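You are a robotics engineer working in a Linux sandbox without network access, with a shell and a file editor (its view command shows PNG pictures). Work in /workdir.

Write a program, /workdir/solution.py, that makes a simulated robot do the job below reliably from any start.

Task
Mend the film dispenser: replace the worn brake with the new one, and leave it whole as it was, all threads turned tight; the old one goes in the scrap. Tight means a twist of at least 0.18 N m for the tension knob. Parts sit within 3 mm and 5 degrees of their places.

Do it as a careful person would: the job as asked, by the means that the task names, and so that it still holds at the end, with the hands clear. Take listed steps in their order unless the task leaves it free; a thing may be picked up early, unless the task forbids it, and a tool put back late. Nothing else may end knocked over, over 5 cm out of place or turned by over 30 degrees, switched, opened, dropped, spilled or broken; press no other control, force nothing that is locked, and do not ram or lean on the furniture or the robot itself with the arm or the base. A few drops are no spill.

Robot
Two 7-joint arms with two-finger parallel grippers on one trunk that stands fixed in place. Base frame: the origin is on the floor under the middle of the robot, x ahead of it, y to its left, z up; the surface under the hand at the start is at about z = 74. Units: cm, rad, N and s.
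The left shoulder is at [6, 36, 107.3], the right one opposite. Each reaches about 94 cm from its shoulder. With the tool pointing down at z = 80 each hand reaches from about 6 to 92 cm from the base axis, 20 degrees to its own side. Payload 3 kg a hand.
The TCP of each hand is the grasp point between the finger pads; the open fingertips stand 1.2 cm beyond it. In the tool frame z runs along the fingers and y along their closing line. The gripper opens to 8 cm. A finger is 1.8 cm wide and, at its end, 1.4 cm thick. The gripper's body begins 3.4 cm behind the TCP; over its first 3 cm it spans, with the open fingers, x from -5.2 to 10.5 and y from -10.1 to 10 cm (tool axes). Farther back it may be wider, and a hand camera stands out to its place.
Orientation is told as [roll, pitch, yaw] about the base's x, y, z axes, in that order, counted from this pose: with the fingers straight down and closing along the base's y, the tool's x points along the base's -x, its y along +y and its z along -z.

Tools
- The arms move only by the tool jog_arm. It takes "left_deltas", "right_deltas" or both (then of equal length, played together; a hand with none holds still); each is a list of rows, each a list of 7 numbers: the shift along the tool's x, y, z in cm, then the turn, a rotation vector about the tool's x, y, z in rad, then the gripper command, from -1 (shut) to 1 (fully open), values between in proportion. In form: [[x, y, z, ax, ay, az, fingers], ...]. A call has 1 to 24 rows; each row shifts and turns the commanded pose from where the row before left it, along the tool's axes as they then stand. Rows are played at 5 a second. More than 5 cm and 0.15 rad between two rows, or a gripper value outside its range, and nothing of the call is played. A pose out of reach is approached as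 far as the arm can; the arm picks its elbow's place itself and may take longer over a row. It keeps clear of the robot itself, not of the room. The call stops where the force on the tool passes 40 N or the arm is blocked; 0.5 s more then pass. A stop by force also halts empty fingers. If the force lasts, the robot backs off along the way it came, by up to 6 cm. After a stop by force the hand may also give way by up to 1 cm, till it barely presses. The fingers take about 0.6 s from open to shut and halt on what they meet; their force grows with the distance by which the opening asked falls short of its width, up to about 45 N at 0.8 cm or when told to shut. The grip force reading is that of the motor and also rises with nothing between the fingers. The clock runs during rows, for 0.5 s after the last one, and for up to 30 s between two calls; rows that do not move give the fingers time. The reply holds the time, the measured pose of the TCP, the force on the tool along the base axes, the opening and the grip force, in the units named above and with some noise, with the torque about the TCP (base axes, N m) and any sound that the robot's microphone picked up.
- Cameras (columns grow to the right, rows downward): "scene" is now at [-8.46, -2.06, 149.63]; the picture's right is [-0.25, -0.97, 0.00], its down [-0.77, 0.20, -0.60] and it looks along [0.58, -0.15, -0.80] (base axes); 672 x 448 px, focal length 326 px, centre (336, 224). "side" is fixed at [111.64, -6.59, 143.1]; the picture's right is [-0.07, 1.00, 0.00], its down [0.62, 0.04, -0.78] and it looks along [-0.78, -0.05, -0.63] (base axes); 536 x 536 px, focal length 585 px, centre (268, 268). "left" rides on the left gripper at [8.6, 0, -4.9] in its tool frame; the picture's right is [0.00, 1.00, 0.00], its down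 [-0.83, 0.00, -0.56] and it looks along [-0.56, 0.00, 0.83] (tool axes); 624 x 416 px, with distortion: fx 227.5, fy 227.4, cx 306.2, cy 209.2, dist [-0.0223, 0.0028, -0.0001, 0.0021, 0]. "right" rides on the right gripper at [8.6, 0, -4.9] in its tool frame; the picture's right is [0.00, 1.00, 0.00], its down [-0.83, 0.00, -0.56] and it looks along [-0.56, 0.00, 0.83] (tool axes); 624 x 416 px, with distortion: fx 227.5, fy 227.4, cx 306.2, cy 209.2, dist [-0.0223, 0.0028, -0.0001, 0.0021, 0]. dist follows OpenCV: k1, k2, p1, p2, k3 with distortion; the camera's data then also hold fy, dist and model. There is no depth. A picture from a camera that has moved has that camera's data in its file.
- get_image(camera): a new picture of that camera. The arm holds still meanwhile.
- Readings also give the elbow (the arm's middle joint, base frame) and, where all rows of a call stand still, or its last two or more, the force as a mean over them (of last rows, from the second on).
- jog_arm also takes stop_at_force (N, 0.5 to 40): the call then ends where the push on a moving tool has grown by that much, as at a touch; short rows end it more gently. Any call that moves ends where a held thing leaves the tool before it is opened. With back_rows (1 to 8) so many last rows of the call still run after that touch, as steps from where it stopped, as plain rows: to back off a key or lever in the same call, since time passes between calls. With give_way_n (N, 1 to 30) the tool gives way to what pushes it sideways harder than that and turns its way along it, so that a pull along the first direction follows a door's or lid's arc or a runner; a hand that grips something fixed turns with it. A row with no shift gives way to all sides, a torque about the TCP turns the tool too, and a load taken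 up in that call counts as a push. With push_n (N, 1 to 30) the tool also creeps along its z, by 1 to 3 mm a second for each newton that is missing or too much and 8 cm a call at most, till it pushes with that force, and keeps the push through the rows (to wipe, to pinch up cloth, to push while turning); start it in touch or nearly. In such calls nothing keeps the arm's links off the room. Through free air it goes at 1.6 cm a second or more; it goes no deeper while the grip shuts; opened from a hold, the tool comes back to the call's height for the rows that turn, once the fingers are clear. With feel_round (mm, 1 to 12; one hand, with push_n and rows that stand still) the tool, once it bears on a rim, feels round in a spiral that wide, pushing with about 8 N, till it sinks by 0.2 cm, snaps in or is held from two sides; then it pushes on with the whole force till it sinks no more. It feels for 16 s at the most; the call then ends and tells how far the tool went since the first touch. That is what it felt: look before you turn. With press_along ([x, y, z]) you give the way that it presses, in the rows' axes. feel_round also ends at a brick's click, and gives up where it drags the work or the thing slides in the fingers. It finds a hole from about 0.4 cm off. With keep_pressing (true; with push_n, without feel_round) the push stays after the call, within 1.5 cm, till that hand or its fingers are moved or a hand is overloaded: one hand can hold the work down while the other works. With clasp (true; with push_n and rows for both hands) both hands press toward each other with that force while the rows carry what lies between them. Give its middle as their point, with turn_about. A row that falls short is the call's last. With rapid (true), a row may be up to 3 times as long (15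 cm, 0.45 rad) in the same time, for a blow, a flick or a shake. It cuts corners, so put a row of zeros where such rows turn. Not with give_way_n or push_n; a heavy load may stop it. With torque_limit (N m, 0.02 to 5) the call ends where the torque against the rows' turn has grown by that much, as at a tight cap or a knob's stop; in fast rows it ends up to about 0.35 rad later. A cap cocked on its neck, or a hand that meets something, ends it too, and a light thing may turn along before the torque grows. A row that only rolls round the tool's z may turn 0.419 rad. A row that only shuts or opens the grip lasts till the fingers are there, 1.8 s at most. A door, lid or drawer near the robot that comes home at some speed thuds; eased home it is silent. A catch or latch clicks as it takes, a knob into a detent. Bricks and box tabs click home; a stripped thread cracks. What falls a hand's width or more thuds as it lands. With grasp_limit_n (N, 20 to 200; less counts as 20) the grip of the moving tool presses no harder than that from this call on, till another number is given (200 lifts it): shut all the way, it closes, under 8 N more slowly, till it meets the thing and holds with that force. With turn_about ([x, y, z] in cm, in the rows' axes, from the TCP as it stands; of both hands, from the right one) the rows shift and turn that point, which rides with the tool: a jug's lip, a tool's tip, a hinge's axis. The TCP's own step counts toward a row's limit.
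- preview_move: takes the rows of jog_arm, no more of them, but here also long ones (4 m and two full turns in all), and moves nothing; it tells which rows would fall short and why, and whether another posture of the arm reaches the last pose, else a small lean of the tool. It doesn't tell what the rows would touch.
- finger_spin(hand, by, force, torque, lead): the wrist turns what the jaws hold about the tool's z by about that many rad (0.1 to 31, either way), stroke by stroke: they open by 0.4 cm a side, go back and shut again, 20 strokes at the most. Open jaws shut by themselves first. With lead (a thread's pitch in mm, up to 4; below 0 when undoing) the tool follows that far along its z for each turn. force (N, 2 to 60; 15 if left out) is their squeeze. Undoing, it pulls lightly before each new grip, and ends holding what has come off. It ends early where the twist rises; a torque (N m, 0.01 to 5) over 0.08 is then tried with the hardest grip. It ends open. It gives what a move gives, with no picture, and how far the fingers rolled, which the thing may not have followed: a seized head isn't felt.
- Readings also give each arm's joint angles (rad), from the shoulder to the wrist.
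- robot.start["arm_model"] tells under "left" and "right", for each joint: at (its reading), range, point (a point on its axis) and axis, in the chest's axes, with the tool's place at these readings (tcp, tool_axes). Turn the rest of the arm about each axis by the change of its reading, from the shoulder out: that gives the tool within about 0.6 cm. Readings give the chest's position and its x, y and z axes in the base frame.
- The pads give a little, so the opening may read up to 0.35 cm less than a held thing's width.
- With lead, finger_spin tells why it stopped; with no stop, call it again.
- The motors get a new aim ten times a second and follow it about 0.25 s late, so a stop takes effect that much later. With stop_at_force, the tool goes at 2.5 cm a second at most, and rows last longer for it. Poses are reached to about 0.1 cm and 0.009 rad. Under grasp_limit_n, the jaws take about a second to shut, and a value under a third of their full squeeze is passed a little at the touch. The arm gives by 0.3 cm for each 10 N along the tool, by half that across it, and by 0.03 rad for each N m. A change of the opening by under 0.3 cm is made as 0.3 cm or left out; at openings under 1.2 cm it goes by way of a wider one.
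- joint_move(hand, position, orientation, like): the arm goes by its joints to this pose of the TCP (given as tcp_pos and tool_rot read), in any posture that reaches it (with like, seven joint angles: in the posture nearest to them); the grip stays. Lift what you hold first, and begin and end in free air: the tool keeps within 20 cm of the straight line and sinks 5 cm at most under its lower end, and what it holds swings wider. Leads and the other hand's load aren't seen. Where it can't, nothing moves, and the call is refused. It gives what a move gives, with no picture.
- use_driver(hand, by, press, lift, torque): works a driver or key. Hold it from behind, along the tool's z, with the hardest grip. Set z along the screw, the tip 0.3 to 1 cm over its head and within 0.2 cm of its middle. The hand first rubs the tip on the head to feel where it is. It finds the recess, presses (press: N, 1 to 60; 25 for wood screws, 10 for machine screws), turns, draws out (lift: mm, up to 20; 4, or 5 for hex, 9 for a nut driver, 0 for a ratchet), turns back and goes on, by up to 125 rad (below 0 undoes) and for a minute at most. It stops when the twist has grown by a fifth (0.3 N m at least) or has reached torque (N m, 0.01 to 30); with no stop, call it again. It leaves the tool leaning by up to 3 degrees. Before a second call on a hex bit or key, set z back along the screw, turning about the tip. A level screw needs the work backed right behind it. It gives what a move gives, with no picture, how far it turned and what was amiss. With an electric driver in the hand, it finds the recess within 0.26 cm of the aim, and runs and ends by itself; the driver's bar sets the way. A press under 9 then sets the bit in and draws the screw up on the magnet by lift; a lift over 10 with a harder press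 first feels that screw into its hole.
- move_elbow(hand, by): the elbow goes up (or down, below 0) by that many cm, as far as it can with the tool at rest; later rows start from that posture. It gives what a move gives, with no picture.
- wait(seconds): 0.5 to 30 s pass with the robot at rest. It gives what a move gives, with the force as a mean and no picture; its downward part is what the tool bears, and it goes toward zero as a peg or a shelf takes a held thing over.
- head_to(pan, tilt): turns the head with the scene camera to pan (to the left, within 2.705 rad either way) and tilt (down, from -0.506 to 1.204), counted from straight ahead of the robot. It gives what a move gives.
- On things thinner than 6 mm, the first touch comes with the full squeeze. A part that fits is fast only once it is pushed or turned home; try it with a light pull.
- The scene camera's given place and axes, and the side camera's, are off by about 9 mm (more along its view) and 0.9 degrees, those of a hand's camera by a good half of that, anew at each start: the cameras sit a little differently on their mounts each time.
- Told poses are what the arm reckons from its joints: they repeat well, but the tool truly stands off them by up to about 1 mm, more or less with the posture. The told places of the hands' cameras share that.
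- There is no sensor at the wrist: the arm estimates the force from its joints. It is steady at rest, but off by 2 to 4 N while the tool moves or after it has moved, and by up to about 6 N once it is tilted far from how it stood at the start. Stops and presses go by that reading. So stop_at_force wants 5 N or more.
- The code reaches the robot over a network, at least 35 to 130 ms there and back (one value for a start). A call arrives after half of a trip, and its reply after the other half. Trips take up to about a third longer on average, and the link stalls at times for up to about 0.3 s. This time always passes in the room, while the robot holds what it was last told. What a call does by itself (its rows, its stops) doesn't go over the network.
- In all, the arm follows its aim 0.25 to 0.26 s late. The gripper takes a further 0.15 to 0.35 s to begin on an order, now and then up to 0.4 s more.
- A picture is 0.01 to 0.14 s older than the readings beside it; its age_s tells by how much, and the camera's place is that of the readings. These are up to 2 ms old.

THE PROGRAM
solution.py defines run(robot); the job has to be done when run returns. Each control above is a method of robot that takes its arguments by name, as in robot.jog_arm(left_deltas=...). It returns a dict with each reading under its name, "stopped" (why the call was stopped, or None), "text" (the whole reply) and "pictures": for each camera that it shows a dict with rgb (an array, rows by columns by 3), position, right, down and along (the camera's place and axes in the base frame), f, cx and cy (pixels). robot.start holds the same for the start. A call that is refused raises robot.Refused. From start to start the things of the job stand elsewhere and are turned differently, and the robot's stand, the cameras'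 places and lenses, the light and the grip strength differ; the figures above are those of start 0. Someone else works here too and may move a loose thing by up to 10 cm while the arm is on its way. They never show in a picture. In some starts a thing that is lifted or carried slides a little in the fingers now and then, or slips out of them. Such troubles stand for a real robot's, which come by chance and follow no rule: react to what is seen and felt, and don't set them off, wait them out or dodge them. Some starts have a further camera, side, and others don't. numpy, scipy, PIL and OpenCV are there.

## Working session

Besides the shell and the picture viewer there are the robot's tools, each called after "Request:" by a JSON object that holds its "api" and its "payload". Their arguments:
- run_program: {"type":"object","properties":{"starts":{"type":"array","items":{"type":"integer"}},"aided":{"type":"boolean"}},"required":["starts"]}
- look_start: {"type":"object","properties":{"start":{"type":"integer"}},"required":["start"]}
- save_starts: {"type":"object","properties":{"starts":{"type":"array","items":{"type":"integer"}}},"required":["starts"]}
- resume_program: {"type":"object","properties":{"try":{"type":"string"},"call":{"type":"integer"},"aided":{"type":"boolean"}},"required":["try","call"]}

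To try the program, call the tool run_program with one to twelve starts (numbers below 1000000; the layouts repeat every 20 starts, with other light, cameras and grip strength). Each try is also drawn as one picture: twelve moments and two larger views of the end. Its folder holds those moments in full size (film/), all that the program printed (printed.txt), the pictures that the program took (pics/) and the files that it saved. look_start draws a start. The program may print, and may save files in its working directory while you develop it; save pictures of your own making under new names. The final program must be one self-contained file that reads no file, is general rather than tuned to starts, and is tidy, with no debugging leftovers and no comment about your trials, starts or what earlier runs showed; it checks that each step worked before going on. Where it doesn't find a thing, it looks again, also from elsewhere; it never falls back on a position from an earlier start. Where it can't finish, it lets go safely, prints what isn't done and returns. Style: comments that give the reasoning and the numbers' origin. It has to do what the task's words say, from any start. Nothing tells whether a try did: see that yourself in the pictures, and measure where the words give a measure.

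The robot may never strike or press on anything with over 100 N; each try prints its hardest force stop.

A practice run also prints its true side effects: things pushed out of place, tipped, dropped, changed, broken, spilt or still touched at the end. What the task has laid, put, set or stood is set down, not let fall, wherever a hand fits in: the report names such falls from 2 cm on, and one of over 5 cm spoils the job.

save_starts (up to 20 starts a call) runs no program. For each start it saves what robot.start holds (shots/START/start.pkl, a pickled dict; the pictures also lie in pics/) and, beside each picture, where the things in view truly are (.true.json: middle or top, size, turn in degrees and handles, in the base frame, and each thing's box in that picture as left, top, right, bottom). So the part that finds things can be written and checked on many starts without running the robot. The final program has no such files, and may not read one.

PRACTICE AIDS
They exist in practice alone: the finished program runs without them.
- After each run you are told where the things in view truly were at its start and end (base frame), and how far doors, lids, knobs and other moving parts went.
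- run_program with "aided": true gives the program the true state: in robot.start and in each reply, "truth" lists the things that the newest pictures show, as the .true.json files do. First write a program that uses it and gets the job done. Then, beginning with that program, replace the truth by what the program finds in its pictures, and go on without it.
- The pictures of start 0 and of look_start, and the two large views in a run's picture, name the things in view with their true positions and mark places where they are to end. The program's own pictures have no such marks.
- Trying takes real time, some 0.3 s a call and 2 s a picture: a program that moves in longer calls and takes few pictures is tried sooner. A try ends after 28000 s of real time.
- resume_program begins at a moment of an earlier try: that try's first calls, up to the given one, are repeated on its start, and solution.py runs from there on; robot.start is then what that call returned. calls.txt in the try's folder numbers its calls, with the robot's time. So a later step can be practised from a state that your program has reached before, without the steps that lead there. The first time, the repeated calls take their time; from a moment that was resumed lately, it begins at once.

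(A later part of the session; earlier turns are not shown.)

```bash
cd /workdir; cat src/e_hand.py src/f_plan.py
```

```text
# ---------------------------------------------------------------- the arm

class Hand:
    """One arm. A pose is (position, [roll, pitch, yaw]). The hand keeps the commanded pose, from
    which jog_arm's rows count; its yaw is not wrapped, so that it tells how the wrist is wound."""

    def __init__(self, robot, side):
        self.robot, self.side, self.readings = robot, side, {}
        self.note(robot.start)
        joints = self.readings[side + '_joint angles']
        self.angles = np.array([0, 0, joints[0] + joints[2] - joints[6]])   # the upright joints
        self.opening, self.held_width = 8.0, None
        self.follow()

    def note(self, reply):
        self.readings.update(reply)
        self.at = np.array(self.readings[self.side + '_tcp_pos'], float)
        self.axes = tool_axes(self.readings[self.side + '_tool_rot'])
        self.twist = self.readings[self.side + '_wrist_torque'][2]
        self.width = self.readings[self.side + '_gripper_width']

    def call(self, name, **arguments):
        try:
            reply = getattr(self.robot, name)(**arguments)
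        except self.robot.Refused as refusal:
            raise Trouble('%s was refused: %s' % (name, refusal))
        self.note(reply)
        # On a held part the opening changes by no more than the pads give, 3.5 mm.
        if self.held_width and (self.width < self.held_width - 0.7 or 'left the tool' in str(reply.get('stopped'))):
            self.held_width = None
            self.follow()
            raise Dropped('the part slipped out of the fingers')
        return reply

    def follow(self):
        """Take the measured pose for the commanded one, as the robot does after a stop."""
        angles = np.array(self.readings[self.side + '_tool_rot'], float)
        angles[2] += 2 * np.pi * np.round((self.angles[2] - angles[2]) / (2 * np.pi))
        self.pos, self.angles = self.at.copy(), angles

    def poses(self, way, step, twist):
        """The way (a list of poses) from the commanded pose on, in steps no longer than these."""
        poses = [(self.pos, self.angles)]
        for pos, angles in way:
            pos0, angles0 = poses[-1]
            length = max(np.linalg.norm(pos - pos0) / step, np.linalg.norm(angles - angles0) / twist)
            count = int(np.ceil(length - 1e-3))
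            poses += [(pos0 + (pos - pos0) * k / count, angles0 + (angles - angles0) * k / count)
                      for k in range(1, count + 1)]
        return poses

    def rows(self, poses):
        fingers = float(np.clip(self.opening / 4 - 1, -1, 1))
        rows = []
        for (pos0, angles0), (pos, angles) in zip(poses, poses[1:]):
            axes = tool_axes(angles0)
            rotation = Rotation.from_matrix(axes.T @ tool_axes(angles)).as_rotvec()
            rows.append([*map(float, (pos - pos0) @ axes), *map(float, rotation), fingers])
        return rows

    def play(self, poses, **options):
        """Jog through the poses, 24 rows to a call. Returns why the arm was stopped, or None."""
        rows = self.rows(poses)
        for first in range(0, len(rows), 24):
            reply = self.call('jog_arm', **{self.side + '_deltas': rows[first:first + 24]}, **options)
            if reply['stopped']:
                return reply['stopped']
        self.pos, self.angles = poses[-1]
        return None

    def can_follow(self, way):
        rows = self.rows(self.poses(way, 25, 0.6))[:24]
        return not rows or 'fall short' not in self.call('preview_move', **{self.side + '_deltas': rows})['text']

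    def move(self, way, step=4.5, twist=0.35, opening=None):
        """Go along the way through free air, after setting the opening if one is given."""
        poses = self.poses(way, step, twist)
        if opening is not None:
            self.opening = opening
            poses.insert(0, poses[0])   # a row that stands still lasts till the fingers are there
        stopped = self.play(poses, rapid=twist > 0.15)
        # Press and pull bend the arm by a few mm; more than 1.2 cm or 0.1 rad is a miss.
        if stopped or np.linalg.norm(self.at - self.pos) > 1.2 or np.trace(self.axes.T @ tool_axes(self.angles)) < 2.99:
            self.follow()
            raise Trouble('the arm did not reach its pose (%s)' % (stopped or 'out of reach'))

    def settle(self, pos, angles):
        """Go to a pose close by, counting from the measured one, till it is within 0.8 mm."""
        for _ in range(3):
            self.follow()
            self.move([(pos, angles)], 1.5, 0.08)
            if np.linalg.norm(self.at - pos) < 0.08:
                break

    def rise(self, by):
        self.move([(self.pos + by * UP, self.angles)], 2.5, 0.1)

    def feel(self, height, limit, slack):
        """Go straight up or down to this height of the TCP, unless the push grows by limit.
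        True if the hand came within slack of it; from just before there it goes at half speed.

        The force is only an estimate, and a part rubs on the rod, so after an early stop the hand
        tries again as long as that gets it any further.
        """
        while True:
            left = abs(height - self.at[2])
            end = np.array([*self.pos[:2], height])
            slow = end + np.clip(self.pos - end, -slack - 0.7, slack + 0.7)
            poses = self.poses([(slow, self.angles)], 0.5, 0.1)
            poses += [(pos, self.angles) for pos in np.linspace(slow, end, int(4 * abs(slow - end)[2]) + 2)[1:]]
            if not self.play(poses, stop_at_force=limit):
                return abs(height - self.at[2]) < slack + 0.3
            self.pos = np.array([*end[:2], self.at[2]])
            if not slack < abs(height - self.at[2]) < left - 0.3:
                return abs(height - self.at[2]) <= slack

    def raise_elbow(self):
        """The arm picks its elbow's place itself, but the plans count on the highest one."""
        highest = posture((self.at, self.angles))[0]
        if np.linalg.norm(self.readings[self.side + '_elbow'] - highest) > 6:
            self.call('move_elbow', hand=self.side, by=highest[2] - self.readings[self.side + '_elbow'][2] + 1)

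    def grip(self, opening):
        self.held_width = None
        self.move([], twist=0.1, opening=opening)


# ---------------------------------------------------------------- grips and poses

SHOULDER = np.array([6.0, -36.0, 107.3])    # the right one, as given
UPPER_ARM, FOREARM = 32.7, 39.3             # from the arm model


def grip_of(kind, height, pitch=0.0, ahead=0.0):
    """An upright part in the tool's frame, with the TCP this high above its underside."""
    return Body(kind, [-ahead, 0, -height]).seen_from(0 * UP, tool_axes([0, pitch, 0]))


# Knob, hub and roll are taken from above: the knob with the fingertips 5 mm over the hub, the hub
# with them just over the roll, the roll as deep as the rod's tip lets the palm come. A brake sits
# 10 cm under the rod's tip, so it is taken by its boss from the side. There the pitch has little
# play: with more the gripper's body meets the table, with less the camera meets the rod's tip.
GRIP = {KNOB: grip_of(KNOB, 1.75), HUB: grip_of(HUB, 3.35), ROLL: grip_of(ROLL, 9.5),
        WORN: grip_of(WORN, 3.0, 1.13, 0.7), NEW: grip_of(NEW, 3.0, 1.13, 0.7)}


def width_of(grip):
    return grip.kind.width_at(-grip.foot @ grip.axis)


def hand_points(opening):
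    """Points on the outside of the hand, in the tool's frame, after the gripper's given sizes."""
    fingers = [(x, side * (opening / 2 + out), z) for x in (-0.9, 0.9) for side in (-1, 1)
               for out, z in ((0, 1.2), (1.4, 1.2), (2.2, -1.5))]
    palm = [(side * x, y, z) for y in np.linspace(-10, 10, 9) for side in (-1, 1)
            for x, z in ((2, -3.5), (3, -7), (3, -10.5), (3, -14))]
    plug = [(-5.2, y, z) for y in (-1.5, 0, 1.5) for z in (-4.5, -6.5, -8.4)]
    camera = [(x, y, z) for y in (-2, 2) for x, z in ((5, -7), (7.5, -6), (10.5, -4.2), (11.5, -6))]
    return np.array(fingers + palm + plug + camera, float)


def posture(pose):
    """With the elbow as high as it can be: elbow, wrist, the forearm's axis and the wrist's hinge.

    By the arm model, the hinge lies 21 cm behind the TCP and 8.8 cm off the tool's axis, and the
    forearm's axis passes over the elbow's joint, by 0.21 rad as seen from the wrist.
    """
    along = tool_axes(pose[1])[:, 2]
    wrist = flange = pose[0] - 21 * along
    for _ in range(3):
        reach, toward = np.linalg.norm(wrist - SHOULDER), unit(wrist - SHOULDER)
        foot = min((UPPER_ARM ** 2 - FOREARM ** 2 + reach ** 2) / (2 * reach), UPPER_ARM)
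        upward = unit(UP - toward * toward[2])
        elbow = SHOULDER + foot * toward + np.sqrt(max(UPPER_ARM ** 2 - foot ** 2, 0)) * upward
        back = turn(0.21 * np.cross(upward, toward)) @ unit(elbow - wrist)
        hinge = unit(np.cross(along, back))
        wrist = flange + 8.8 * np.cross(hinge, along)
    return elbow, wrist, back, hinge


def arm_shape(pose, points):
    """These points of the tool's frame, then wrist and forearm as balls: rows of x, y, z, radius.

    The forearm holds the hinge by a cheek on one side, which stands out 13 cm.
    """
    axes = tool_axes(pose[1])
    _, wrist, back, hinge = posture(pose)
    balls = [pose[0] - behind * axes[:, 2] for behind in (14, 18, 22, 25)]
    balls += [wrist + up * back + out * hinge
              for up, out in ((0, -1), (0, 4), (0, 8.5), (5, 7.5), (10, 6.5), (15, 4), (20, 1), (25, 0))]
    return np.c_[np.vstack([points @ axes.T + pose[0], balls]), [0] * len(points) + [LINK] * len(balls)]


def hangs_down(pitch):
    """How far the hand reaches below its TCP at this pitch."""
    return -(hand_points(8) @ tool_axes([0, pitch, 0])[2]).min()


def upright_pitch(grip):
    x, _, z = FINGERS_DOWN @ grip.axis
    return -np.arctan2(x, z)


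def pose_for(grip, spot, yaw, pitch=None):
    """The pose that rests a part, held like this, on the spot: upright, unless a pitch is given."""
    angles = np.array([0, upright_pitch(grip) if pitch is None else pitch, yaw])
    part = grip.moved(0, tool_axes(angles))
    return spot - [*part.middle[:2], part.lowest], angles


def parking_pitch(grip):
    """The pitch that sets a held part down as upright as it can with the hand off the table."""
    for pitch in np.linspace(np.clip(upright_pitch(grip), -0.6, 1.6), 0, 25):
        if pose_for(grip, 0 * UP, 0, pitch)[0][2] > hangs_down(pitch) + 0.1:
            break
    return pitch


def bearing(point):
    return np.arctan2(point[1] - SHOULDER[1], point[0] - SHOULDER[0])


def yaws_at(point):
    return bearing(point) + np.radians(np.arange(-175, 200, 7.5))


def strain(pose):
    """0 for a pose that the right arm takes with ease, about 1 near a limit.

    With the fingers down, the last joint's range lets the yaw go from 2.08 under to 3.65 over the
    bearing, and elbow and reach keep the wrist between 33 and 78 cm from the shoulder. A slanting
    hand has its wrist lower, and a narrower range.
    """
    pos, (_, pitch, yaw) = pose
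    twist = yaw - bearing(pos)
    wrist = apart(pos - 21 * tool_axes(pose[1])[:, 2], SHOULDER)
    if pitch < 0.4:
        return max(0, -1.2 - twist, twist - 2.7) / 0.7 + max(0, 38 - wrist) / 7 + max(0, wrist - 74) / 4
    return max(0, abs(twist) - 2.6) / 0.35 + max(0, 44 - wrist) / 14 + max(0, wrist - 66) / 7


def grasps(part, table):
    """Poses that take a part however it lies, and how far from upright each lets it be set down.

    The fingers close level and across its axis, near the end that is to be the top (on a part that
    is upside down: near the one that is). Pitching the hand then turns the part by up to 1.7 rad.
    """
    point = part.at(part.kind.height * (0.88 if part.axis[2] > -0.8 else 0.12))
    yaws = yaws_at(point)
    if abs(part.axis[2]) < 0.9:
        headings = np.arctan2(part.axis[1], part.axis[0]) + np.pi * np.arange(-2, 3)
        yaws = headings[(headings > yaws[0] - 0.1) & (headings < yaws[-1])]
    poses, tilts = [], []
    for pitch in np.arange(-0.6, 1.15, 0.1):
        # The pads are 1.8 cm wide: they still hold if the table keeps the TCP 6 mm higher.
        higher = max(0, table + 0.2 + hangs_down(pitch) - point[2])
        for yaw in yaws[::1 + len(yaws) // 20] if higher < 0.6 else ():
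            poses.append((point + higher * UP, np.array([0, pitch, yaw])))
            grip = part.seen_from(poses[-1][0], tool_axes(poses[-1][1]))
            tilts.append(abs(upright_pitch(grip) - parking_pitch(grip)))
    return poses, np.array(tilts)
```

```bash
cd /workdir; sed -n 1,380p src/g_job.py
```

```text
# ---------------------------------------------------------------- keeping track of things

class Bench:
    """What is where, and how the right hand gets about to see it."""

    def __init__(self, robot):
        self.robot = robot
        self.hand = Hand(robot, 'right')
        self.mount = np.zeros(6)
        self.ground = self.stand = None
        self.on_rod = [WORN, ROLL, HUB, KNOB]
        self.loose = {}             # the bodies on the table, by kind
        self.strays = {}            # the kinds to be looked for, each with the place to begin at
        self.held = None            # the body in the fingers, in the tool's frame
        self.hub_in_roll = True
        self.failed_at = []         # the poses at which a step went wrong: others are tried first

    def with_hub(self, body):
        return [body, hub_in(body)] if body.kind is ROLL and self.hub_in_roll else [body]

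    def bodies(self, but=()):
        loose = [b for kind, body in self.loose.items() if kind not in but for b in self.with_hub(body)]
        return [b for b in stack(self.stand, self.on_rod) if b.kind not in but] + loose

    def carried(self):
        return self.with_hub(self.held.moved(self.hand.at, self.hand.axes)) if self.held else []

    def body_of(self, kind):
        return Body(kind, self.stand + SEAT[kind] * UP) if kind in self.on_rod else self.loose[kind]

    def stands(self, body):
        """Whether the body is upright on the table itself."""
        return body.axis[2] > 0.98 and abs(body.foot[2] - self.stand[2]) < 0.35

    def support(self, point):
        """The spot under this point: on the table, the stand's dome or the tray's floor."""
        height = np.interp(apart(point, self.stand), [WORN.radius, DISC.radius], [SEAT[WORN], DISC.height], right=0)
        if TRAY in self.loose and self.loose[TRAY].gap_to(point) < 0:
            height = TRAY_FLOOR
        return np.array([*point[:2], self.stand[2] + height])

    # ---- getting about

    def costs(self, poses, opening, but=()):
        """What speaks against each pose. Under 0.5 it is comfortable; a touch alone makes about 1."""
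        points = hand_points(opening)
        clash = self.ground.clash(self.bodies(but), np.array([arm_shape(pose, points) for pose in poses]))
        failed = [any(apart(pos, was[0]) < 4 and np.linalg.norm(angles - was[1]) < 0.5 for was in self.failed_at)
                  for pos, angles in poses]
        return clash / 3 + np.array([strain(pose) for pose in poses]) ** 2 + 2 * np.array(failed)

    def options(self, grip, spot, opening, but=(), pitch=None):
        """The poses all round that rest a part, held like this, on the spot, and their costs.
        Each takes on some of its neighbours' cost, so the middle of a gap wins over its edge."""
        poses = [pose_for(grip, spot, yaw, pitch) for yaw in yaws_at(spot)]
        costs = self.costs(poses, opening, but)
        return poses, np.convolve(np.pad(np.minimum(costs, 5), 1, 'edge'), [0.15, 0, 0.15], 'valid') + costs

    def route(self, goal, plumb):
        """Up, across and down to the goal, 1.5 cm over all that is between. With plumb the fingers
        point down on the way across, which keeps the wrist from turning over."""
        hand, points = self.hand, hand_points(8)
        if self.held:
            rim = self.held.kind.radius * np.vstack([circle(8), [0, 0, 0]]) @ self.held.axes.T
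            points = np.vstack([points, rim + self.held.foot, rim + self.held.at(self.held.kind.height)])
        top = max(hand.pos[2], goal[0][2])
        while True:
            way = [(np.array([*pos[:2], top]), angles) for pos, angles in ((hand.pos, hand.angles), goal)]
            if plumb:
                way[1:1] = [(pos, UP * np.clip(angles[2], bearing(pos) - 1.7, bearing(pos) + 3.3)) for pos, angles in way]
            swept = [arm_shape((pos - UP, angles), points) for pos, angles in hand.poses(way, 1.5, 0.1) if pos[2] > top - 0.01]
            if top > self.stand[2] + 31 or not self.ground.clash(self.bodies(), np.array(swept)).any():
                return [*way, goal]
            top += 2

    def travel(self, poses, costs, rise, back=0.0):
        """Go to hover over the cheapest of the poses that the arm can take, and return that pose.
        The pose is tried with a margin, for it will be corrected once the hand has had a look."""
        hand = self.hand
        hand.follow()
        pace = (3.0, 0.2) if self.held else (4.5, 0.35)
        costs = costs + 0.06 * np.array([abs(angles[2] - hand.angles[2]) for _, angles in poses])
        for k in np.argsort(costs)[:12]:
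            pos, angles = poses[k]
            margin = [(pos - 0.5 * UP + off * level(bearing(pos)), angles + 0.1 * off * UP) for off in (-1, 1)]
            for plumb in (False, True):
                way = self.route((pos + rise * UP + back * level(angles[2]), angles), plumb)
                if hand.can_follow(way + margin):
                    hand.move(way[:-1], *pace)
                    hand.raise_elbow()
                    hand.move(way[-1:], *pace)
                    return poses[k]
        raise Trouble('the arm finds no way to a place')

    # ---- looking

    def look(self):
        hand = self.hand
        picture = hand.call('get_image', camera='right')['pictures']['right']
        fingers = [Body(FINGER, hand.at + side * (hand.width / 2 + 0.8) * hand.axes[:, 1], hand.axes) for side in (-1, 1)]
        view = View(picture, self.mount, fingers)
        if self.ground:
            self.ground.carve(view, self.bodies() + self.carried())
        return view

    def look_at(self, spot, twists, height=14):
        """Slanting views of a spot, one for each twist (the yaw, counted from the spot's bearing).
        With the hand 8 cm back, the camera sees it from about 40 degrees."""
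        views = []
        for twist in sorted(twists, key=lambda twist: abs(bearing(spot) + twist - self.hand.angles[2])):
            poses = [(spot - back * level(yaw) + (height + more) * UP, yaw * UP)
                     for yaw in yaws_at(spot)[::2] for back, more in ((8, 0), (8, 7), (0, 0), (16, 14))]
            wish = [abs(angles[2] - bearing(spot) - twist) + 0.05 * abs(apart(pos, spot) - 8) + 0.02 * pos[2]
                    for pos, angles in poses]
            self.travel(poses, self.costs(poses, 8) + wish, 0)
            views.append(self.look())
        return views

    def find_stand(self):
        """The stand in the head's picture: a blue disc with the green roll on it. If it isn't
        seen, the arm gets out of the way and the head looks elsewhere."""
        for pan in (None, 0, -0.5, 0.5):
            if pan is not None:
                self.hand.move([(np.array([35, -55, TABLE + 38]), -0.5 * UP)])
                self.hand.call('head_to', pan=pan, tilt=0.85)
            view = View(self.hand.call('get_image', camera='scene')['pictures']['scene'])
            disc, score = locate(view, [Body(DISC, [55, -5, TABLE])], 45)
            if score > 0.45:
                bodies = stack(disc.foot, [KNOB, HUB, ROLL])
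                if view.contrast(bodies[-1], bodies[:-1])[0] > 0.35:
                    return view, disc.foot
        raise Trouble('the dispenser was not found')

    def survey(self):
        """Look at the dispenser from all round: that calibrates the hand's camera, places the
        stand to a millimetre, and maps the table."""
        hand, left = self.hand, Hand(self.robot, 'left')
        left.move([(np.array([28, 62, TABLE + 40]), left.angles)])      # out of sight and reach
        overview, rough = self.find_stand()
        ahead, views = bearing(rough), []
        slant = -2.1 if apart(rough, SHOULDER) > 62 else -1.5           # keeps the wrist in reach
        for out, aside, height, pitch, twist in (
                (-6, -6, 32, 0, 0), (-7, 0, 31, 0, 2.8), (0, 0, 22, 0, 2.8), (0, 0, 22, 0, 1.2),
                (-3, 4, 30, 0, -1.4), (0, 0, 25, 0.8, slant), (0, 0, 23, 0, -0.4)):
            pos = rough + out * level(ahead) + aside * level(ahead + np.pi / 2) + height * UP
            way = [(pos, np.array([0, pitch, ahead + twist]))]
            if hand.can_follow(way):
                hand.move(way)
                views.append(self.look())
        self.calibrate(views, rough)
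        overview.remount(np.r_[(self.stand - rough) @ overview.told_axes, 0, 0, 0])
        self.ground = Ground(self.stand)
        for view in (overview, *views):
            self.ground.carve(view, self.bodies())
        self.ground.clear(Body(DISC, self.stand))
        for kind, poses in ((NEW, [Body(NEW, self.stand)]), (TRAY, ways_to_rest(TRAY, self.stand))):
            sightings = [locate(view, poses, 33, self.bodies()) for view in (overview, *views[::4])]
            body, score = max(sightings, key=lambda s: s[1])
            if score > 0.45:
                self.loose[kind] = body
                self.ground.clear(body)
            else:
                self.strays[kind] = self.stand

    def calibrate(self, views, rough):
        """The dispenser is its own target: one place for it and one mount must fit all views."""
        if len(views) < 4:
            raise Trouble('the dispenser is out of reach')
        shift, mount = (1, 1, 0.3), [0.6] * 3 + [0.01] * 3      # the told errors: 6 mm, half a degree
        middle = np.median([locate(view, [Body(DISC, rough)], 6, slack=1)[0].foot for view in views], 0)
        bodies = stack(np.array([*middle[:2], rough[2]]), [ROLL, HUB, KNOB])
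        (disc,), _ = fit(views, bodies[:1], shift, mount=mount, others=bodies[1:], reaches=(20, 12, 8))
        bodies, _ = fit(views, stack(disc.foot, [ROLL, HUB, KNOB]), shift, mount=mount, reaches=(8, 5))
        bodies[-1] = spun(views, bodies[-1], bodies[:-1])
        bodies, quality = fit(views, bodies, shift, mount=mount)
        if quality < 0.55:
            raise Trouble('the dispenser could not be measured')
        self.mount, self.stand = views[0].mount, bodies[0].foot

    def measure_stand(self, view):
        """Place the stand anew; True if it has stayed within 1.5 cm. The knob is left out of the
        fit, since its height and its lobes change."""
        kinds = [kind for kind in self.on_rod if kind is not KNOB]
        disc, score = locate(view, [Body(DISC, self.stand)], 12, self.bodies(but=(DISC,)) + self.carried())
        if score < 0.3:
            raise Trouble('the stand was lost from sight')
        before, self.stand = self.stand, np.array([*disc.foot[:2], self.stand[2]])
        others = self.bodies(but=(DISC, ROD, *kinds)) + self.carried()
        bodies, _ = fit([view], stack(self.stand, kinds), (0.5, 0.5, 0.05), others=others)
        self.stand = np.array([*bodies[0].foot[:2], self.stand[2]])
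        return apart(self.stand, before) < 1.5

    def measure_loose(self, kind, view):
        """Place a loose part anew; True if it has stayed within 1.5 cm. If it isn't there, it is
        sought up to 12 cm off, where it takes a better match to believe it."""
        last = self.loose[kind]
        others = self.bodies(but=(kind, TRAY)) + self.carried() + self.with_hub(last)[1:]
        body, score = locate(view, [last], 0, others)
        if score < 0.45:
            moved = locate(view, ways_to_rest(TRAY, last.foot) if kind is TRAY else [last], 12, others)
            body, score = moved if moved[1] > 0.45 else (body, score)
        if score < 0.25:
            self.lose(kind, last.middle)
            raise Trouble('the %s is not where it was' % kind.name)
        if len(self.with_hub(body)) > 1:    # the glossy roll's own outline is faint
            body = fit([view], self.with_hub(body), (0.3, 0.3, 0.05), others=others[:-1], reaches=(4, 2, 2))[0][0]
        body.foot[2] = last.foot[2]
        self.loose[kind] = body
        return apart(body.foot, last.foot) < 1.5

    def measure_held(self, view):
        """Place the part between the fingers anew; False if it has to be taken afresh.

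        The pads let it slide along x and z and turn about y only. On a short part a tilt under
        7 degrees is within the fit's error, so there the axis is kept as it was taken.
        """
        shift, tilt, axes = (0.4, 0.02, 0.4), (0, 0.1, 0), self.hand.axes
        taken = self.carried()
        if self.held.kind is KNOB:
            return abs(slide_of_knob(view, taken[0])) < 0.35
        bodies, _ = fit([view], taken, shift, tilt, axes, reaches=(14, 8, 5, 3))
        straight = bodies[0].axis @ taken[0].axis > np.cos(0.12)
        if straight and self.held.kind is not ROLL:
            bodies, tilt = [taken[0].moved(bodies[0].middle - taken[0].middle)], (0, 0, 0)
        bodies, _ = fit([view], bodies, shift, tilt, axes, reaches=(4, 3, 2, 2))
        self.held = bodies[0].seen_from(self.hand.at, axes)
        return straight

    # ---- finding what has gone astray

    def lose(self, kind, near):
        self.loose.pop(kind, None)
        self.strays[kind] = np.array([*near[:2], self.stand[2]])

    def inspect(self, kind, spot):
        """How a part lies within 2.5 cm of this spot, from three sides: body, score and views."""
        spot = self.support(spot)
        views = self.look_at(spot, (-1.0, 0.8, 2.6))
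        others, shifts = self.bodies(but=(TRAY,)), grid(np.arange(-2.5, 2.6, 0.5))
        guesses = []
        for pose in ways_to_rest(kind, spot):
            scores = sum(view.contrast(pose, others, shifts) for view in views)
            guesses.append((pose.moved(shifts[scores.argmax()]), scores.max()))
        results = []
        for guess, _ in guesses[:2] + sorted(guesses[2:], key=lambda g: -g[1])[:4]:
            body, score = refine(views, guess, [0.5] * 3, [0.15 * (kind is not TRAY)] * 2 + [0.15], others)
            # Ways of lying that look alike differ in height, so one that floats counts less.
            floating = body.lowest - self.support(body.middle)[2]
            results.append((body, score * (0.6 + 0.4 * np.exp(-(floating / 0.4) ** 2)), views))
        return max(results, key=lambda r: r[1])

    def candidates(self, kind, near):
        """Spots where the part may be: that place itself, then what shows of its colour from high
        above it, and from four more places. What lies where the table was bare comes first."""
        yield near
        ahead = level(bearing(near))
        for centre in (near, *(near + 22 * turn(UP * angle) @ ahead for angle in (-1.6, 1.6, 3.1, 0))):
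            centre = centre + level(bearing(centre)) * (np.clip(apart(centre, SHOULDER), 42, 70) - apart(centre, SHOULDER))
            found = [f for view in self.look_at(centre, (-0.8, 2.4), 28)
                     for f in search(view, ways_to_rest(kind, centre), 36, self.bodies(but=(TRAY,)), 4)]
            tried = []
            for body, _ in sorted(found, key=lambda f: -f[1] - 0.4 * self.ground.is_bare(f[0].middle)):
                if len(tried) < 3 and apart(body.middle, SHOULDER) < 88 and all(apart(body.middle, t) > 3 for t in tried):
                    tried.append(body.middle)
                    yield body.middle

    def has_fallen_home(self, kind):
        """Whether a part that was let go over the rod has slid down it."""
        view, = self.look_at(self.stand + 8 * UP, [np.clip(self.hand.angles[2] - bearing(self.stand), -1, 2.6)])
        self.measure_stand(view)
        seat = Body(kind, self.stand + (SEAT[kind] + THREAD * (kind is KNOB)) * UP)
        body, score = refine([view], seat, (0.3, 0.3, 0.05), (0, 0, 0), self.bodies() + self.with_hub(seat)[1:])
        return score > 0.3 and apart(body.foot, self.stand) < 0.5

    def recover(self, kind):
        """Find a stray part, and note how it lies."""
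        near = self.strays[kind]
        if kind is not TRAY and apart(near, self.stand) < 3 and self.has_fallen_home(kind):
            self.on_rod += [b.kind for b in self.with_hub(Body(kind, near))]
            self.hub_in_roll |= kind is HUB
            del self.strays[kind]
            return
        for spot in self.candidates(kind, near):
            body, score, views = self.inspect(kind, spot)
            if score > 0.35:
                break
        else:
            raise Trouble('the %s is nowhere to be seen' % kind.name)
        del self.strays[kind]
        if kind is ROLL:
            body = self.sort_out_hub(body, views)
        if self.stands(body):
            body = type(body)(kind, [*body.foot[:2], self.stand[2]], turn(UP * np.arctan2(*body.axes[1::-1, 0])))
        self.loose[kind] = body
        self.ground.clear(body)

    def sort_out_hub(self, roll, views):
        """The roll with its top at the end that holds the hub; if none does, the hub has strayed."""
        ends = sorted([roll, roll.reversed()], key=lambda end: -end.axis[2])[:1 if abs(roll.axis[2]) > 0.5 else 2]
        if not self.hub_in_roll:
            return ends[0]
        scores = [refine(views, hub_in(end), [0.2] * 3, (0, 0, 0), [end, *self.bodies()])[1] for end in ends]
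        if max(scores) < 0.2:
            self.hub_in_roll = False
            self.lose(HUB, roll.middle)
        return ends[np.argmax(scores)]


# ---------------------------------------------------------------- the job

class Job(Bench):
    TIGHT = 0.35    # N m: the 0.18 asked for, and as much again for the arm's estimate of torques

    def __init__(self, robot):
        super().__init__(robot)
        self.well_held = False      # the part is held upright and by its own grip, fit for the rod
        self.undone = 0.0           # how far the knob was turned to get it off, rad
        self.threaded = self.tight = self.checked = False

    def scrapped(self):
        return WORN in self.loose and TRAY in self.loose and self.loose[TRAY].gap_to(self.loose[WORN].middle) < -1.5

    def wanted(self):
        """The part that goes onto the rod next, once the worn brake is off it."""
        missing = [kind for kind in (NEW, ROLL, HUB, KNOB) if kind not in self.on_rod]
        return missing[0] if missing and WORN not in self.on_rod else None

    # ---- taking

    def approach(self, kind):
        """Put the open fingers round a part, after a last look at it from just above, in case it
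        was moved meanwhile. Returns whether that is the part's own grip."""
        hand, on_rod = self.hand, kind in self.on_rod
        but = (DISC, ROD, *self.on_rod) if on_rod else (kind,)
        for _ in range(4):
            part = self.body_of(kind)
            poses, costs = self.options(GRIP[kind], part.foot, width_of(GRIP[kind]) + 2.5, but)
            own_grip = on_rod or (self.stands(part) and costs.min() < 1.2)
            if not own_grip:
                poses, tilts = grasps(part, self.stand[2])
                costs = self.costs(poses, 2 * kind.radius + 2, but) + 2 * np.maximum(tilts - 0.2, 0)
                costs += [0.3 * abs(angles[1]) for _, angles in poses]
            # The camera needs some distance, and the fingers pass 3 cm over the rod's tip.
            rise = max(6.0, self.stand[2] + ROD.height + 3.2 - poses[0][0][2]) if on_rod else 6.0
            hand.opening = 8.0
            pos, angles = self.travel(poses, costs, rise)
            if self.measure_stand(self.look()) if on_rod else self.measure_loose(kind, self.look()):
                break
        else:
            raise Trouble('the %s does not stay in its place' % kind.name)
        found = self.body_of(kind)
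        grip = part.seen_from(pos, tool_axes(angles))
        if abs(found.axis[2]) < 0.9:    # lying, it may have rolled round a little
            angles = angles + np.cross(part.axis, found.axis)[2] / (1 - found.axis[2] ** 2) * UP
        pos = found.foot - tool_axes(angles) @ grip.foot
        hand.opening = min(8.0, width_of(grip) + 2.5)
        hand.settle(pos + (rise - 1) * UP, angles)
        if not hand.feel(pos[2], 8, 0.5):
            raise Trouble('the hand met something on its way to the %s' % kind.name)
        return own_grip

    def take(self, kind):
        hand = self.hand
        self.well_held = self.approach(kind)
        grip = self.body_of(kind).seen_from(hand.at, hand.axes)
        grip.foot[1] -= grip.middle[1]      # the fingers centre it
        hand.grip(0)
        # The opening reads up to 3.5 mm short. A part taken as it lies may be caught at any step.
        least, most = (width_of(grip),) * 2 if self.well_held else (2.9, 2 * kind.radius)
        if not least - 0.55 < hand.width < most + 0.35:
            if kind in self.loose:
                self.lose(kind, hand.at)
            raise Trouble('the fingers missed the %s' % kind.name)
        if kind is KNOB and kind in self.on_rod:
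            self.unscrew()
        if kind in self.on_rod:
            del self.on_rod[self.on_rod.index(kind):]
        self.loose.pop(kind, None)
```

```bash
cd /workdir; sed -n 380,720p src/g_job.py; cat src/z_dev.py; cat ed.py
```

```text
        self.loose.pop(kind, None)
        self.held, hand.held_width = grip, hand.width
        self.lift()

    def lift(self):
        """Raise the hand and what it holds straight up: by 3 cm, or well over the rod's tip."""
        hand = self.hand
        lowest = min([hand.at[2] - 1.5] + [body.lowest for body in self.carried()])
        by = self.stand[2] + ROD.height + 1.5 - lowest if apart(hand.at, self.stand) < 2 else 3
        if by > 0 and not hand.feel(hand.at[2] + by, 15, 0.3):
            raise Trouble('the hand does not come free')

    # ---- putting down

    def release(self, by):
        """Open the fingers by this much and leave upward, to where the camera sees the part."""
        hand, self.held = self.hand, None
        hand.grip(min(8.0, hand.width + by))
        hand.rise(max(8.0, self.stand[2] + ROD.height + 3.2 - hand.pos[2]) if apart(hand.at, self.stand) < 2 else 8.0)

    def tray_options(self, grip, but=()):
        """From the side, the gripper's body would meet the tray's rim; at a pitch of 0.8 it stays
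        over it, and the brake drops flat from a slant of 19 degrees. The fingers open along the tray."""
        tray = self.loose[TRAY]
        pitch = np.clip(parking_pitch(grip), -0.3, 0.8)
        poses, costs = self.options(grip, tray.foot + TRAY_FLOOR * UP, width_of(grip) + 1, (TRAY, *but), pitch)
        return poses, costs + [0.3 * (level(angles[2]) @ tray.axes[:, 1]) ** 2 for _, angles in poses]

    def later_grips(self):
        """The slanting poses still to come, which need much room round them."""
        later, stand = [], (DISC, ROD, *self.on_rod)
        if NEW not in self.on_rod:
            later.append(self.options(GRIP[NEW], self.stand + SEAT[NEW] * UP, 6, stand))
        if NEW in self.loose:
            later.append(self.options(GRIP[NEW], self.loose[NEW].foot, 6, (NEW, *self.on_rod[1:])))
        if TRAY in self.loose and not self.scrapped():
            later.append(self.tray_options(GRIP[WORN], self.on_rod[1:]))
        return later

    def free_spots(self, kind):
        """Spots to stand a part on, best first: roomy, near, and out of the way of later grips."""
        room, spots = self.ground.room(self.bodies())[::2, ::2], self.ground.cells[::2, ::2]
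        away = apart(spots, self.stand)
        good = (room > kind.radius + 1.5) & (away > 12) & (away < 35)
        spots, cost = spots[good], (0.03 * away + 0.05 * np.maximum(0, kind.radius + 6 - room) ** 2)[good]
        cost += [strain((spot, bearing(spot) * UP)) ** 2 for spot in spots]
        for poses, costs in self.later_grips():
            shapes = np.array([arm_shape(pose, hand_points(7)) for pose in poses])
            low = shapes[..., 2] - shapes[..., 3] < self.stand[2] + kind.height + 2.5
            for k, spot in enumerate(spots):
                blocked = (low & (apart(shapes[..., :3], spot) < shapes[..., 3] + kind.radius + 2.5)).any(1)
                cost[k] += np.sort(np.minimum(costs + 5 * blocked, 5))[:3].mean()
        return spots[np.argsort(cost)]

    def park(self):
        """Set the held part on a free spot of the table, as upright as its grip allows."""
        hand, kind = self.hand, self.held.kind
        pitch, choices = parking_pitch(self.held), []
        for spot in self.free_spots(kind)[:40]:
            poses, costs = self.options(self.held, spot, hand.width + 3, pitch=pitch)
            retake = self.options(GRIP[kind], spot, width_of(GRIP[kind]) + 2.5)[1].min()
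            choices.append((max(costs.min(), retake), spot, poses, costs))
            if choices[-1][0] < 0.5:
                break
        if not choices:
            raise Trouble('there is no free spot for the %s' % kind.name)
        _, spot, poses, costs = min(choices, key=lambda choice: choice[0])
        pos, _ = self.travel(poses, costs, 5.0)
        if not hand.feel(pos[2] - 1.2, 6, 2.6):     # it may have slid 1.4 cm down in the fingers
            self.ground.height[apart(self.ground.cells, spot) < 5] = 4
            raise Trouble('something is in the way of the %s' % kind.name)
        self.release(2)
        if self.well_held:
            self.loose[kind] = Body(kind, spot)
            self.measure_loose(kind, self.look())
        else:
            self.lose(kind, spot)       # it is to be seen how it has come to rest

    def scrap(self):
        """Set the worn brake down on the floor of the tray, and see that it stays there."""
        hand = self.hand
        for _ in range(3):      # from 8 cm back, the brake does not hide the tray
            yaw = self.travel(*self.tray_options(self.held), 10.0, back=8.0)[1][2]
            if self.measure_loose(TRAY, self.look()):
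                break
        poses, costs = self.tray_options(self.held)
        pos, _ = self.travel(poses, costs + [abs(angles[2] - yaw) for _, angles in poses], 5.0)
        if not hand.feel(pos[2] - 1.2, 6, 2.6):
            raise Trouble('the worn brake does not meet the floor of the tray')
        self.release(1.1)       # no wider, or the fingers shift the light tray
        hand.grip(8)
        self.loose[WORN] = Body(WORN, self.support(self.loose[TRAY].foot))
        self.measure_loose(WORN, self.look())

    def seat(self):
        """Lower the held part over the rod, as far as it goes by itself.

        The bores are 2 mm wider than the rod, and chamfered. If one misses all the same, the hand
        measures again, and then tries 2 mm to each side.
        """
        hand, kind = self.hand, self.held.kind
        rest = (SEAT[kind] + THREAD * (kind is KNOB)) * UP
        rise = ROD.height + 1.5 - rest[2]
        for miss, aside in enumerate([0 * UP, 0 * UP, *0.2 * circle(4)[[0, 2, 1, 3]]]):
            poses, costs = self.options(self.held, self.stand + rest, width_of(self.held) + 2.5, (DISC, ROD, *self.on_rod))
            if kind is KNOB:    # wound up, the wrist can begin with a long stroke
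                costs -= [0.3 * (angles[2] - bearing(pos)) for pos, angles in poses]
            yaw = self.travel(poses, costs, rise + 0.5, back=8.0 * (kind is NEW))[1][2]
            view = self.look()
            if not self.measure_held(view):
                break
            if not self.measure_stand(view):
                continue
            pos, angles = pose_for(self.held, self.stand + rest + turn(yaw * UP) @ aside, yaw)
            hand.settle(pos + (rise - 0.3) * UP, angles)
            # Whatever sticks on its way down is 2 cm or more too high, except for the knob.
            if hand.feel(pos[2] - 0.3, 7, 1.3) and (kind is not KNOB or self.screw_on()):
                self.on_rod += [body.kind for body in self.carried()]
                self.hub_in_roll |= kind is HUB
                self.release(2.5)
                return
            self.lift()
        self.well_held = False
        raise Trouble('the %s does not go onto the rod' % kind.name)

    # ---- the thread

    def stroke(self, twist, opening):
        """Turn the wrist to this twist, with shut fingers following the thread's lead."""
        hand = self.hand
        by = bearing(self.stand) + twist - hand.angles[2]
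        lead = LEAD * by / (2 * np.pi) * (opening == 0)
        hand.move([(hand.pos + lead * UP, hand.angles + by * UP)], 1.0, 0.39, opening)
        if hand.width < 3.5:
            self.on_rod = [kind for kind in self.on_rod if kind is not KNOB]
            self.lose(KNOB, self.stand)
            raise Trouble('the knob fell off the rod')
        return abs(by)

    def knob_is_free(self):
        """A light pull: 3.5 mm on the commanded pose make some 10 N, less than the stand weighs."""
        before = self.hand.at[2]
        self.hand.rise(0.35)
        if self.hand.at[2] - before > 0.25:
            return True
        self.hand.rise(-0.35)
        return False

    def unscrew(self):
        """Turn the gripped knob off in strokes of 5 rad, the wrist's range less a margin."""
        hand = self.hand
        self.threaded = self.tight = False
        if self.knob_is_free():
            return
        if hand.angles[2] > bearing(self.stand) + 2.6:
            self.stroke(0, 5.8)
        # Only friction holds the stand, so the hand presses it down while the knob breaks loose.
        hand.grip(0)
        hand.rise(-0.4)
        hand.move([(hand.pos, hand.angles + 0.6 * UP)], 1.0, 0.12)
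        hand.rise(0.4)
        self.undone += 0.6
        for _ in range(14):
            self.undone += self.stroke(3.3, 0)
            if self.knob_is_free():
                return
            self.stroke(-1.7, 5.8)
        raise Trouble('the knob does not come off its thread')

    def screw(self, angle):
        """Turn the knob on by this angle; the fingers end shut on it."""
        while angle > 0.01:
            twist = self.hand.angles[2] - bearing(self.stand)
            if twist < -1.6:
                self.stroke(twist := 3.3, 5.8)
            angle -= self.stroke(max(-1.7, twist - angle), 0)

    def screw_on(self):
        """Run the held knob down to about a turn from its seat. False, and still holding it, if it
        has missed the rod or its thread has not caught."""
        hand, grip = self.hand, self.held
        # Turning under a light press helps it into its lead-in, which is 4 mm deep. Only there
        # does it stay when the fingers open, and there its thread catches within a turn.
        hand.rise(-0.12)
        turned = self.stroke(-1.7, 0)
        hand.feel(hand.at[2] - 1, 7, 1)
        if self.carried()[0].foot[2] > self.stand[2] + ROD.height - 0.22:
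            return False
        self.held = hand.held_width = None
        self.on_rod.append(KNOB)
        hand.rise(-0.12)
        self.screw(9)
        if self.knob_is_free():
            self.on_rod.remove(KNOB)
            self.held, hand.held_width = grip, hand.width
            return False
        self.threaded = True
        self.screw(min(self.undone, 2 * np.pi * THREAD / LEAD) - turned - 9 - 6)
        return True

    def nudge(self):
        """Turn the hand on by 5 degrees, and return the twist on it once it is at rest."""
        hand = self.hand
        hand.move([(hand.pos, hand.angles - 0.08 * UP)], 1.0, 0.04)
        hand.call('wait', seconds=0.5)
        return hand.twist

    def holds_twist(self):
        """Nudge the knob on till it has held the wanted twist twice running; on its seat each nudge
        adds up to 0.2 N m. The arm's estimate is counted from the same move with open fingers."""
        hand = self.hand
        hand.move([(np.array([*hand.pos[:2], self.stand[2] + SEAT[KNOB] + 1.9]), hand.angles)], opening=5.8)
        idle = (self.nudge() + self.nudge()) / 2
        hand.grip(0)
        hand.rise(-0.6)     # some 15 N, which keep the stand from turning along
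        twists = [0]
        while len(twists) < 9 and min(twists[-2:]) < self.TIGHT:
            twists.append(self.nudge() - idle)
        hand.rise(0.6)
        return min(twists[-2:]) >= self.TIGHT

    def tighten(self):
        """Spin the knob till the twist rises, then measure it at rest."""
        hand = self.hand
        self.approach(KNOB)
        self.stroke(2.0, 5.8)
        reply = hand.call('finger_spin', hand='right', by=18, force=40, torque=0.3, lead=10 * LEAD)
        hand.follow()
        self.tight = 'twist' in str(reply['stopped']) and self.holds_twist()
        self.release(2.5)
        if not self.tight:
            raise Trouble('the knob is not tight yet')

    def check(self):
        """Look at the finished dispenser. The knob is only in its seat if all under it are in theirs."""
        views = self.look_at(self.stand + 8 * UP, (-0.6, 2.2))
        self.measure_stand(views[-1])
        knob, score = refine(views, self.body_of(KNOB), [0.3] * 3, (0, 0, 0), self.bodies(but=(KNOB,)))
        if score < 0.3 or knob.foot[2] > self.stand[2] + SEAT[KNOB] + 0.3:
            self.threaded = False
            raise Trouble('the knob is not down in its seat')
        self.measure_loose(WORN, *self.look_at(self.loose[TRAY].foot, [0]))
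        self.checked = self.scrapped()

    # ---- the order of things

    def advance(self):
        """Do the one step that the state of things calls for."""
        tumbled = [kind for kind, body in self.loose.items() if kind not in (TRAY, WORN) and not self.stands(body)]
        if self.strays:
            self.recover(next(iter(self.strays)))
        elif self.held and self.held.kind is WORN:
            self.scrap()
        elif self.held and self.held.kind is self.wanted() and self.well_held:
            self.seat()
        elif self.held:
            self.park()
        elif tumbled:
            self.take(tumbled[0])
        elif KNOB in self.on_rod and not self.threaded:
            self.take(KNOB)
        elif WORN in self.on_rod and ROLL in self.on_rod:
            self.take(ROLL)
        elif not self.scrapped():
            self.take(WORN)
        elif self.wanted():
            self.take(self.wanted())
        elif not self.tight:
            self.tighten()
        else:
            self.check()

    def back_off(self, trouble):
        """After a step that failed: note a fallen part, and get the hand clear."""
        hand = self.hand
        if isinstance(trouble, Dropped):
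            self.lose(self.held.kind, hand.at)
            self.held = None
        else:
            self.failed_at.append((hand.at, hand.angles))
        hand.call('wait', seconds=4 if self.strays else 1)      # a round part rolls for a while
        hand.follow()
        if not self.held:
            hand.grip(min(8.0, hand.width + 2.5) if hand.width > 2 else 6)
        self.lift()

    def mend(self):
        """The job takes 14 steps if nothing goes wrong; a fall adds up to about 10."""
        self.survey()
        trouble, setbacks = None, 0
        for _ in range(70):
            try:
                if trouble:
                    self.back_off(trouble)
                    trouble = None
                self.advance()
            except Trouble as setback:
                print('Setback:', setback)
                trouble, setbacks = setback, setbacks + 1
            if self.checked or setbacks > 10:
                return

    def let_go(self):
        """Leave things safe: what is held is stood on the table, and the hand goes up."""
        try:
            if self.held:
                self.lift()
                self.park()
        except Trouble as trouble:
            print('Setback:', trouble)
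        if not self.held:
            self.hand.grip(8)
        self.hand.rise(max(0.0, TABLE + 28 - self.hand.pos[2]))

    def left_to_do(self):
        left = [] if self.scrapped() else ['the worn brake is not in the scrap']
        left += ['the %s is not on the rod' % kind.name for kind in (NEW, ROLL, HUB, KNOB) if kind not in self.on_rod]
        left += [] if self.tight else ['the knob has not been tightened']
        return left or ['the result could not be checked'] * (not self.checked)


def run(robot):
    job = Job(robot)
    for step in (job.mend, job.let_go):
        try:
            step()
        except Trouble as trouble:
            print('Giving up:', trouble)
    left = job.left_to_do()
    print('Not done: ' + '; '.join(left) + '.' if left else 'The dispenser is mended.')

# ======== development hooks ========
import pickle, traceback, time, builtins, zlib
_LOG = open('log.txt', 'w', buffering=1)
def log(*a): builtins.print(*a, file=_LOG)
_NAMES = {DISC:'film dispenser stand',WORN:'worn brake',NEW:'new brake',ROLL:'narrow film roll',HUB:'top hub',KNOB:'tension knob',TRAY:'scrap tray'}
_T = {}; _S = {'n': 1, 'calls': 0, 'job': None, 'clock': 0, 'step': '', 'inject': None, 'rows': 0}
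_f = lambda v, n=2: ' '.join('%.*f' % (n, x) for x in v)
_call = Hand.call
def _c(self, name, **kw):
    job = _S['job']; inj = _S['inject']
    if inj and name == 'jog_arm' and job.held and self.held_width and job.held.kind.name == inj[0] and _S['step'] == inj[1]:
        rows = kw['right_deltas']
        if _S['rows'] + len(rows) > inj[2]:
            k = max(0, inj[2] - _S['rows']); _S['inject'] = None; log('!! injected drop', inj)
            g = min(1, (self.width + .6) / 4 - 1)
            kw['right_deltas'] = (rows[:k] + [r[:6] + [g] for r in rows[k:k + 3]] + [[0] * 6 + [g], [0] * 6 + [-1]])[-24:]
        _S['rows'] += len(rows)
    try: o = _call(self, name, **kw)
    except Dropped: o = None
    _S['calls'] += 1; _S['clock'] = self.readings['clock']; h = self.side; r = self.readings
    for x in r.pop('truth', None) or []: _T[x['name']] = x
    ex = [l for l in r['text'].split('\n') if not l.startswith(('left', 'right_', 'right j', 'clock', 'chest', 'head', 'stops so', 'taken', 'hardest press'))]
    ex = [('STOP-F' if 'changed by as much' in e else e[:260]) for e in ex]
    if name == 'preview_move':
        if 'every row' not in r['text']: log(' ', _S['calls'], 'prev', *[e[:120] for e in ex])
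    elif name == 'get_image' and o:
        p = dict(o['pictures'][kw['camera']]); p['png'] = cv2.imencode('.png', p.pop('rgb'))[1]
        tag = [f.name for f in traceback.extract_stack() if f.name not in ('_c', '_w', 'look', 'look_at')][-1]
        st = dict(mount=job.mount, stand=job.stand, on_rod=[k.name for k in job.on_rod], loose={k.name: (b.foot, b.axes) for k, b in job.loose.items()},
                  held=job.held and (job.held.kind.name, job.held.foot, job.held.axes), hub=job.hub_in_roll)
        pickle.dump({'pic': p, 'truth': list(_T.values()), 'last': {k: v for k, v in r.items() if k not in ('pictures', 'truth', 'arm_model')}, 'state': st}, open('p%02d_%s.pkl' % (_S['n'], tag), 'wb'))
        log(' ', _S['calls'], 'pic', _S['n'], tag); _S['n'] += 1
    else:
        rel = ''
        if job and job.held and _NAMES[job.held.kind] in _T:
            x = _T[_NAMES[job.held.kind]]; rel = 'rel ' + _f((np.array(x['centre']) - self.at) @ self.axes, 1) + ' t%d' % x['tilt']
        if _S['step'] == 'tighten' and _T: rel = 'knob %s %s stand %s' % (_T[_NAMES[KNOB]]['yaw'], _T[_NAMES[KNOB]]['centre'][2], _T[_NAMES[DISC]]['yaw'])
        log(' ', _S['calls'], name[:4], r['clock'], _f(self.at), '|', _f(r[h + '_tool_rot']), 'F', _f(r[h + '_force'], 0), 'Tz', r[h + '_wrist_torque'][2], 'w', self.width, round(r[h + '_grasp_force']), rel, *ex)
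    if o is None: raise Dropped('the part slipped out of the fingers')
    return o
Hand.call = _c
def _err(kind, body):
    x = _T.get(_NAMES[kind])
    if not x: return '%s %s tilt %.0f' % (kind.name, _f(body.middle), np.degrees(np.arccos(np.clip(body.axis[2], -1, 1))))
    c = body.at(15.3 / 2 if kind is DISC else kind.height / 2)
    return 'ERR %s %s tilt %.1f/%d' % (kind.name, _f(c - x['centre']), np.degrees(np.arccos(np.clip(body.axis[2], -1, 1))), x['tilt'])
def _wrap(name, after=None):
    fn = getattr(Job, name)
    def _w(self, *a, **k):
        if not after:
            log('>', name, *[getattr(x, 'name', '') for x in a], self.held.kind.name if self.held else '', _S['clock'])
            if name in 'take park scrap seat tighten recover check': _S['step'] = name; _S['rows'] = 0
        try: r = fn(self, *a, **k)
        except Trouble as e:
            if not hasattr(e, 'seen'): e.seen = 1; log('!!', name, repr(e))
            raise
        if after: log('=', name, after(self, r, *a))
        return r
    setattr(Job, name, _w)
_refine = refine; _R = []
def refine(*a):
    r = _refine(*a); _R.append(r); return r
def _sc(n=2):
    s = ' '.join('%.2f/%d' % (q, np.degrees(np.arccos(np.clip(b.axis[2], -1, 1)))) for b, q in sorted(_R, key=lambda r: -r[1])[:n]); _R.clear(); return s
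for _n in 'survey unscrew take park scrap seat screw_on tighten recover back_off let_go'.split(): _wrap(_n)
_wrap('calibrate', lambda j, r, *a: '%d views %s mount %s %s' % (len(a[0]), _err(DISC, Body(DISC, j.stand)), _f(j.mount[:3]), _f(np.degrees(j.mount[3:]))))
_wrap('survey', lambda j, r: _sc(0) + ' '.join(_err(k, b) for k, b in j.loose.items()))
_wrap('measure_stand', lambda j, r, *a: '%s %s %s' % (r, _sc(), _err(DISC, Body(DISC, j.stand))))
_wrap('measure_held', lambda j, r, v: ('slide %.2f ' % slide_of_knob(v, j.carried()[0]) if j.held.kind is KNOB else '') + '%s foot %s axis %s %s' % (r, _f(j.held.foot), _f(j.held.axis), _err(j.held.kind, j.carried()[0])))
_wrap('measure_loose', lambda j, r, k, *a: '%s %s %s' % (r, _sc(), _err(k, j.loose[k])))
_wrap('inspect', lambda j, r, k, spot: 'at %s score %.2f [%s] %s' % (_f(spot, 1), r[1], _sc(6), _err(k, r[0])))
_wrap('has_fallen_home', lambda j, r, k: '%s %s' % (r, _sc()))
_wrap('sort_out_hub', lambda j, r, *a: '%s %s' % (j.hub_in_roll, _sc()))
_wrap('nudge', lambda j, r: '%.2f' % r)
_wrap('check', lambda j, r: _sc()); _wrap('check')
_wrap('travel', lambda j, r, poses, costs, *a, **k: 'cost %.2f (min %.2f) pitch %.2f twist %.2f' % ([c for p, c in zip(poses, costs) if p is r][0], costs.min(), r[1][1], r[1][2] - bearing(r[0])))
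_init = Job.__init__
def _i(self, robot): _S['job'] = self; _init(self, robot)
Job.__init__ = _i
_run = run
_INJECT = []
def run(robot):
    if _INJECT:
        _S['inject'] = _INJECT[zlib.crc32(robot.start['pictures']['right']['rgb'].tobytes()) % len(_INJECT)]; log('inject', _S['inject'])
    t = time.process_time()
    try: _run(robot)
    except Exception as e:
        log(traceback.format_exc()); print('EXC', repr(e))
    j = _S['job']
    if j.ground: pickle.dump((j.ground.middle, j.ground.height, j.ground.votes), open('ground.pkl', 'wb'))
    print('end', _S['clock'], 'cpu %.0f' % (time.process_time() - t))
def sub(f,a,b):
    f='src/'+f; s=open(f).read(); assert s.count(a)==1,(f,a,s.count(a)); open(f,'w').write(s.replace(a,b))
def between(f,a,z,b):
    f='src/'+f; s=open(f).read(); assert s.count(a)==1,(f,a,s.count(a)); i=s.index(a); j=s.index(z,i) if z else len(s); open(f,'w').write(s[:i]+b+s[j:])
F='f_plan.py'; G='g_job.py'; D='d_map.py'; H='e_hand.py'; C='c_view.py'; B='b_parts.py'; Z='z_dev.py'
```

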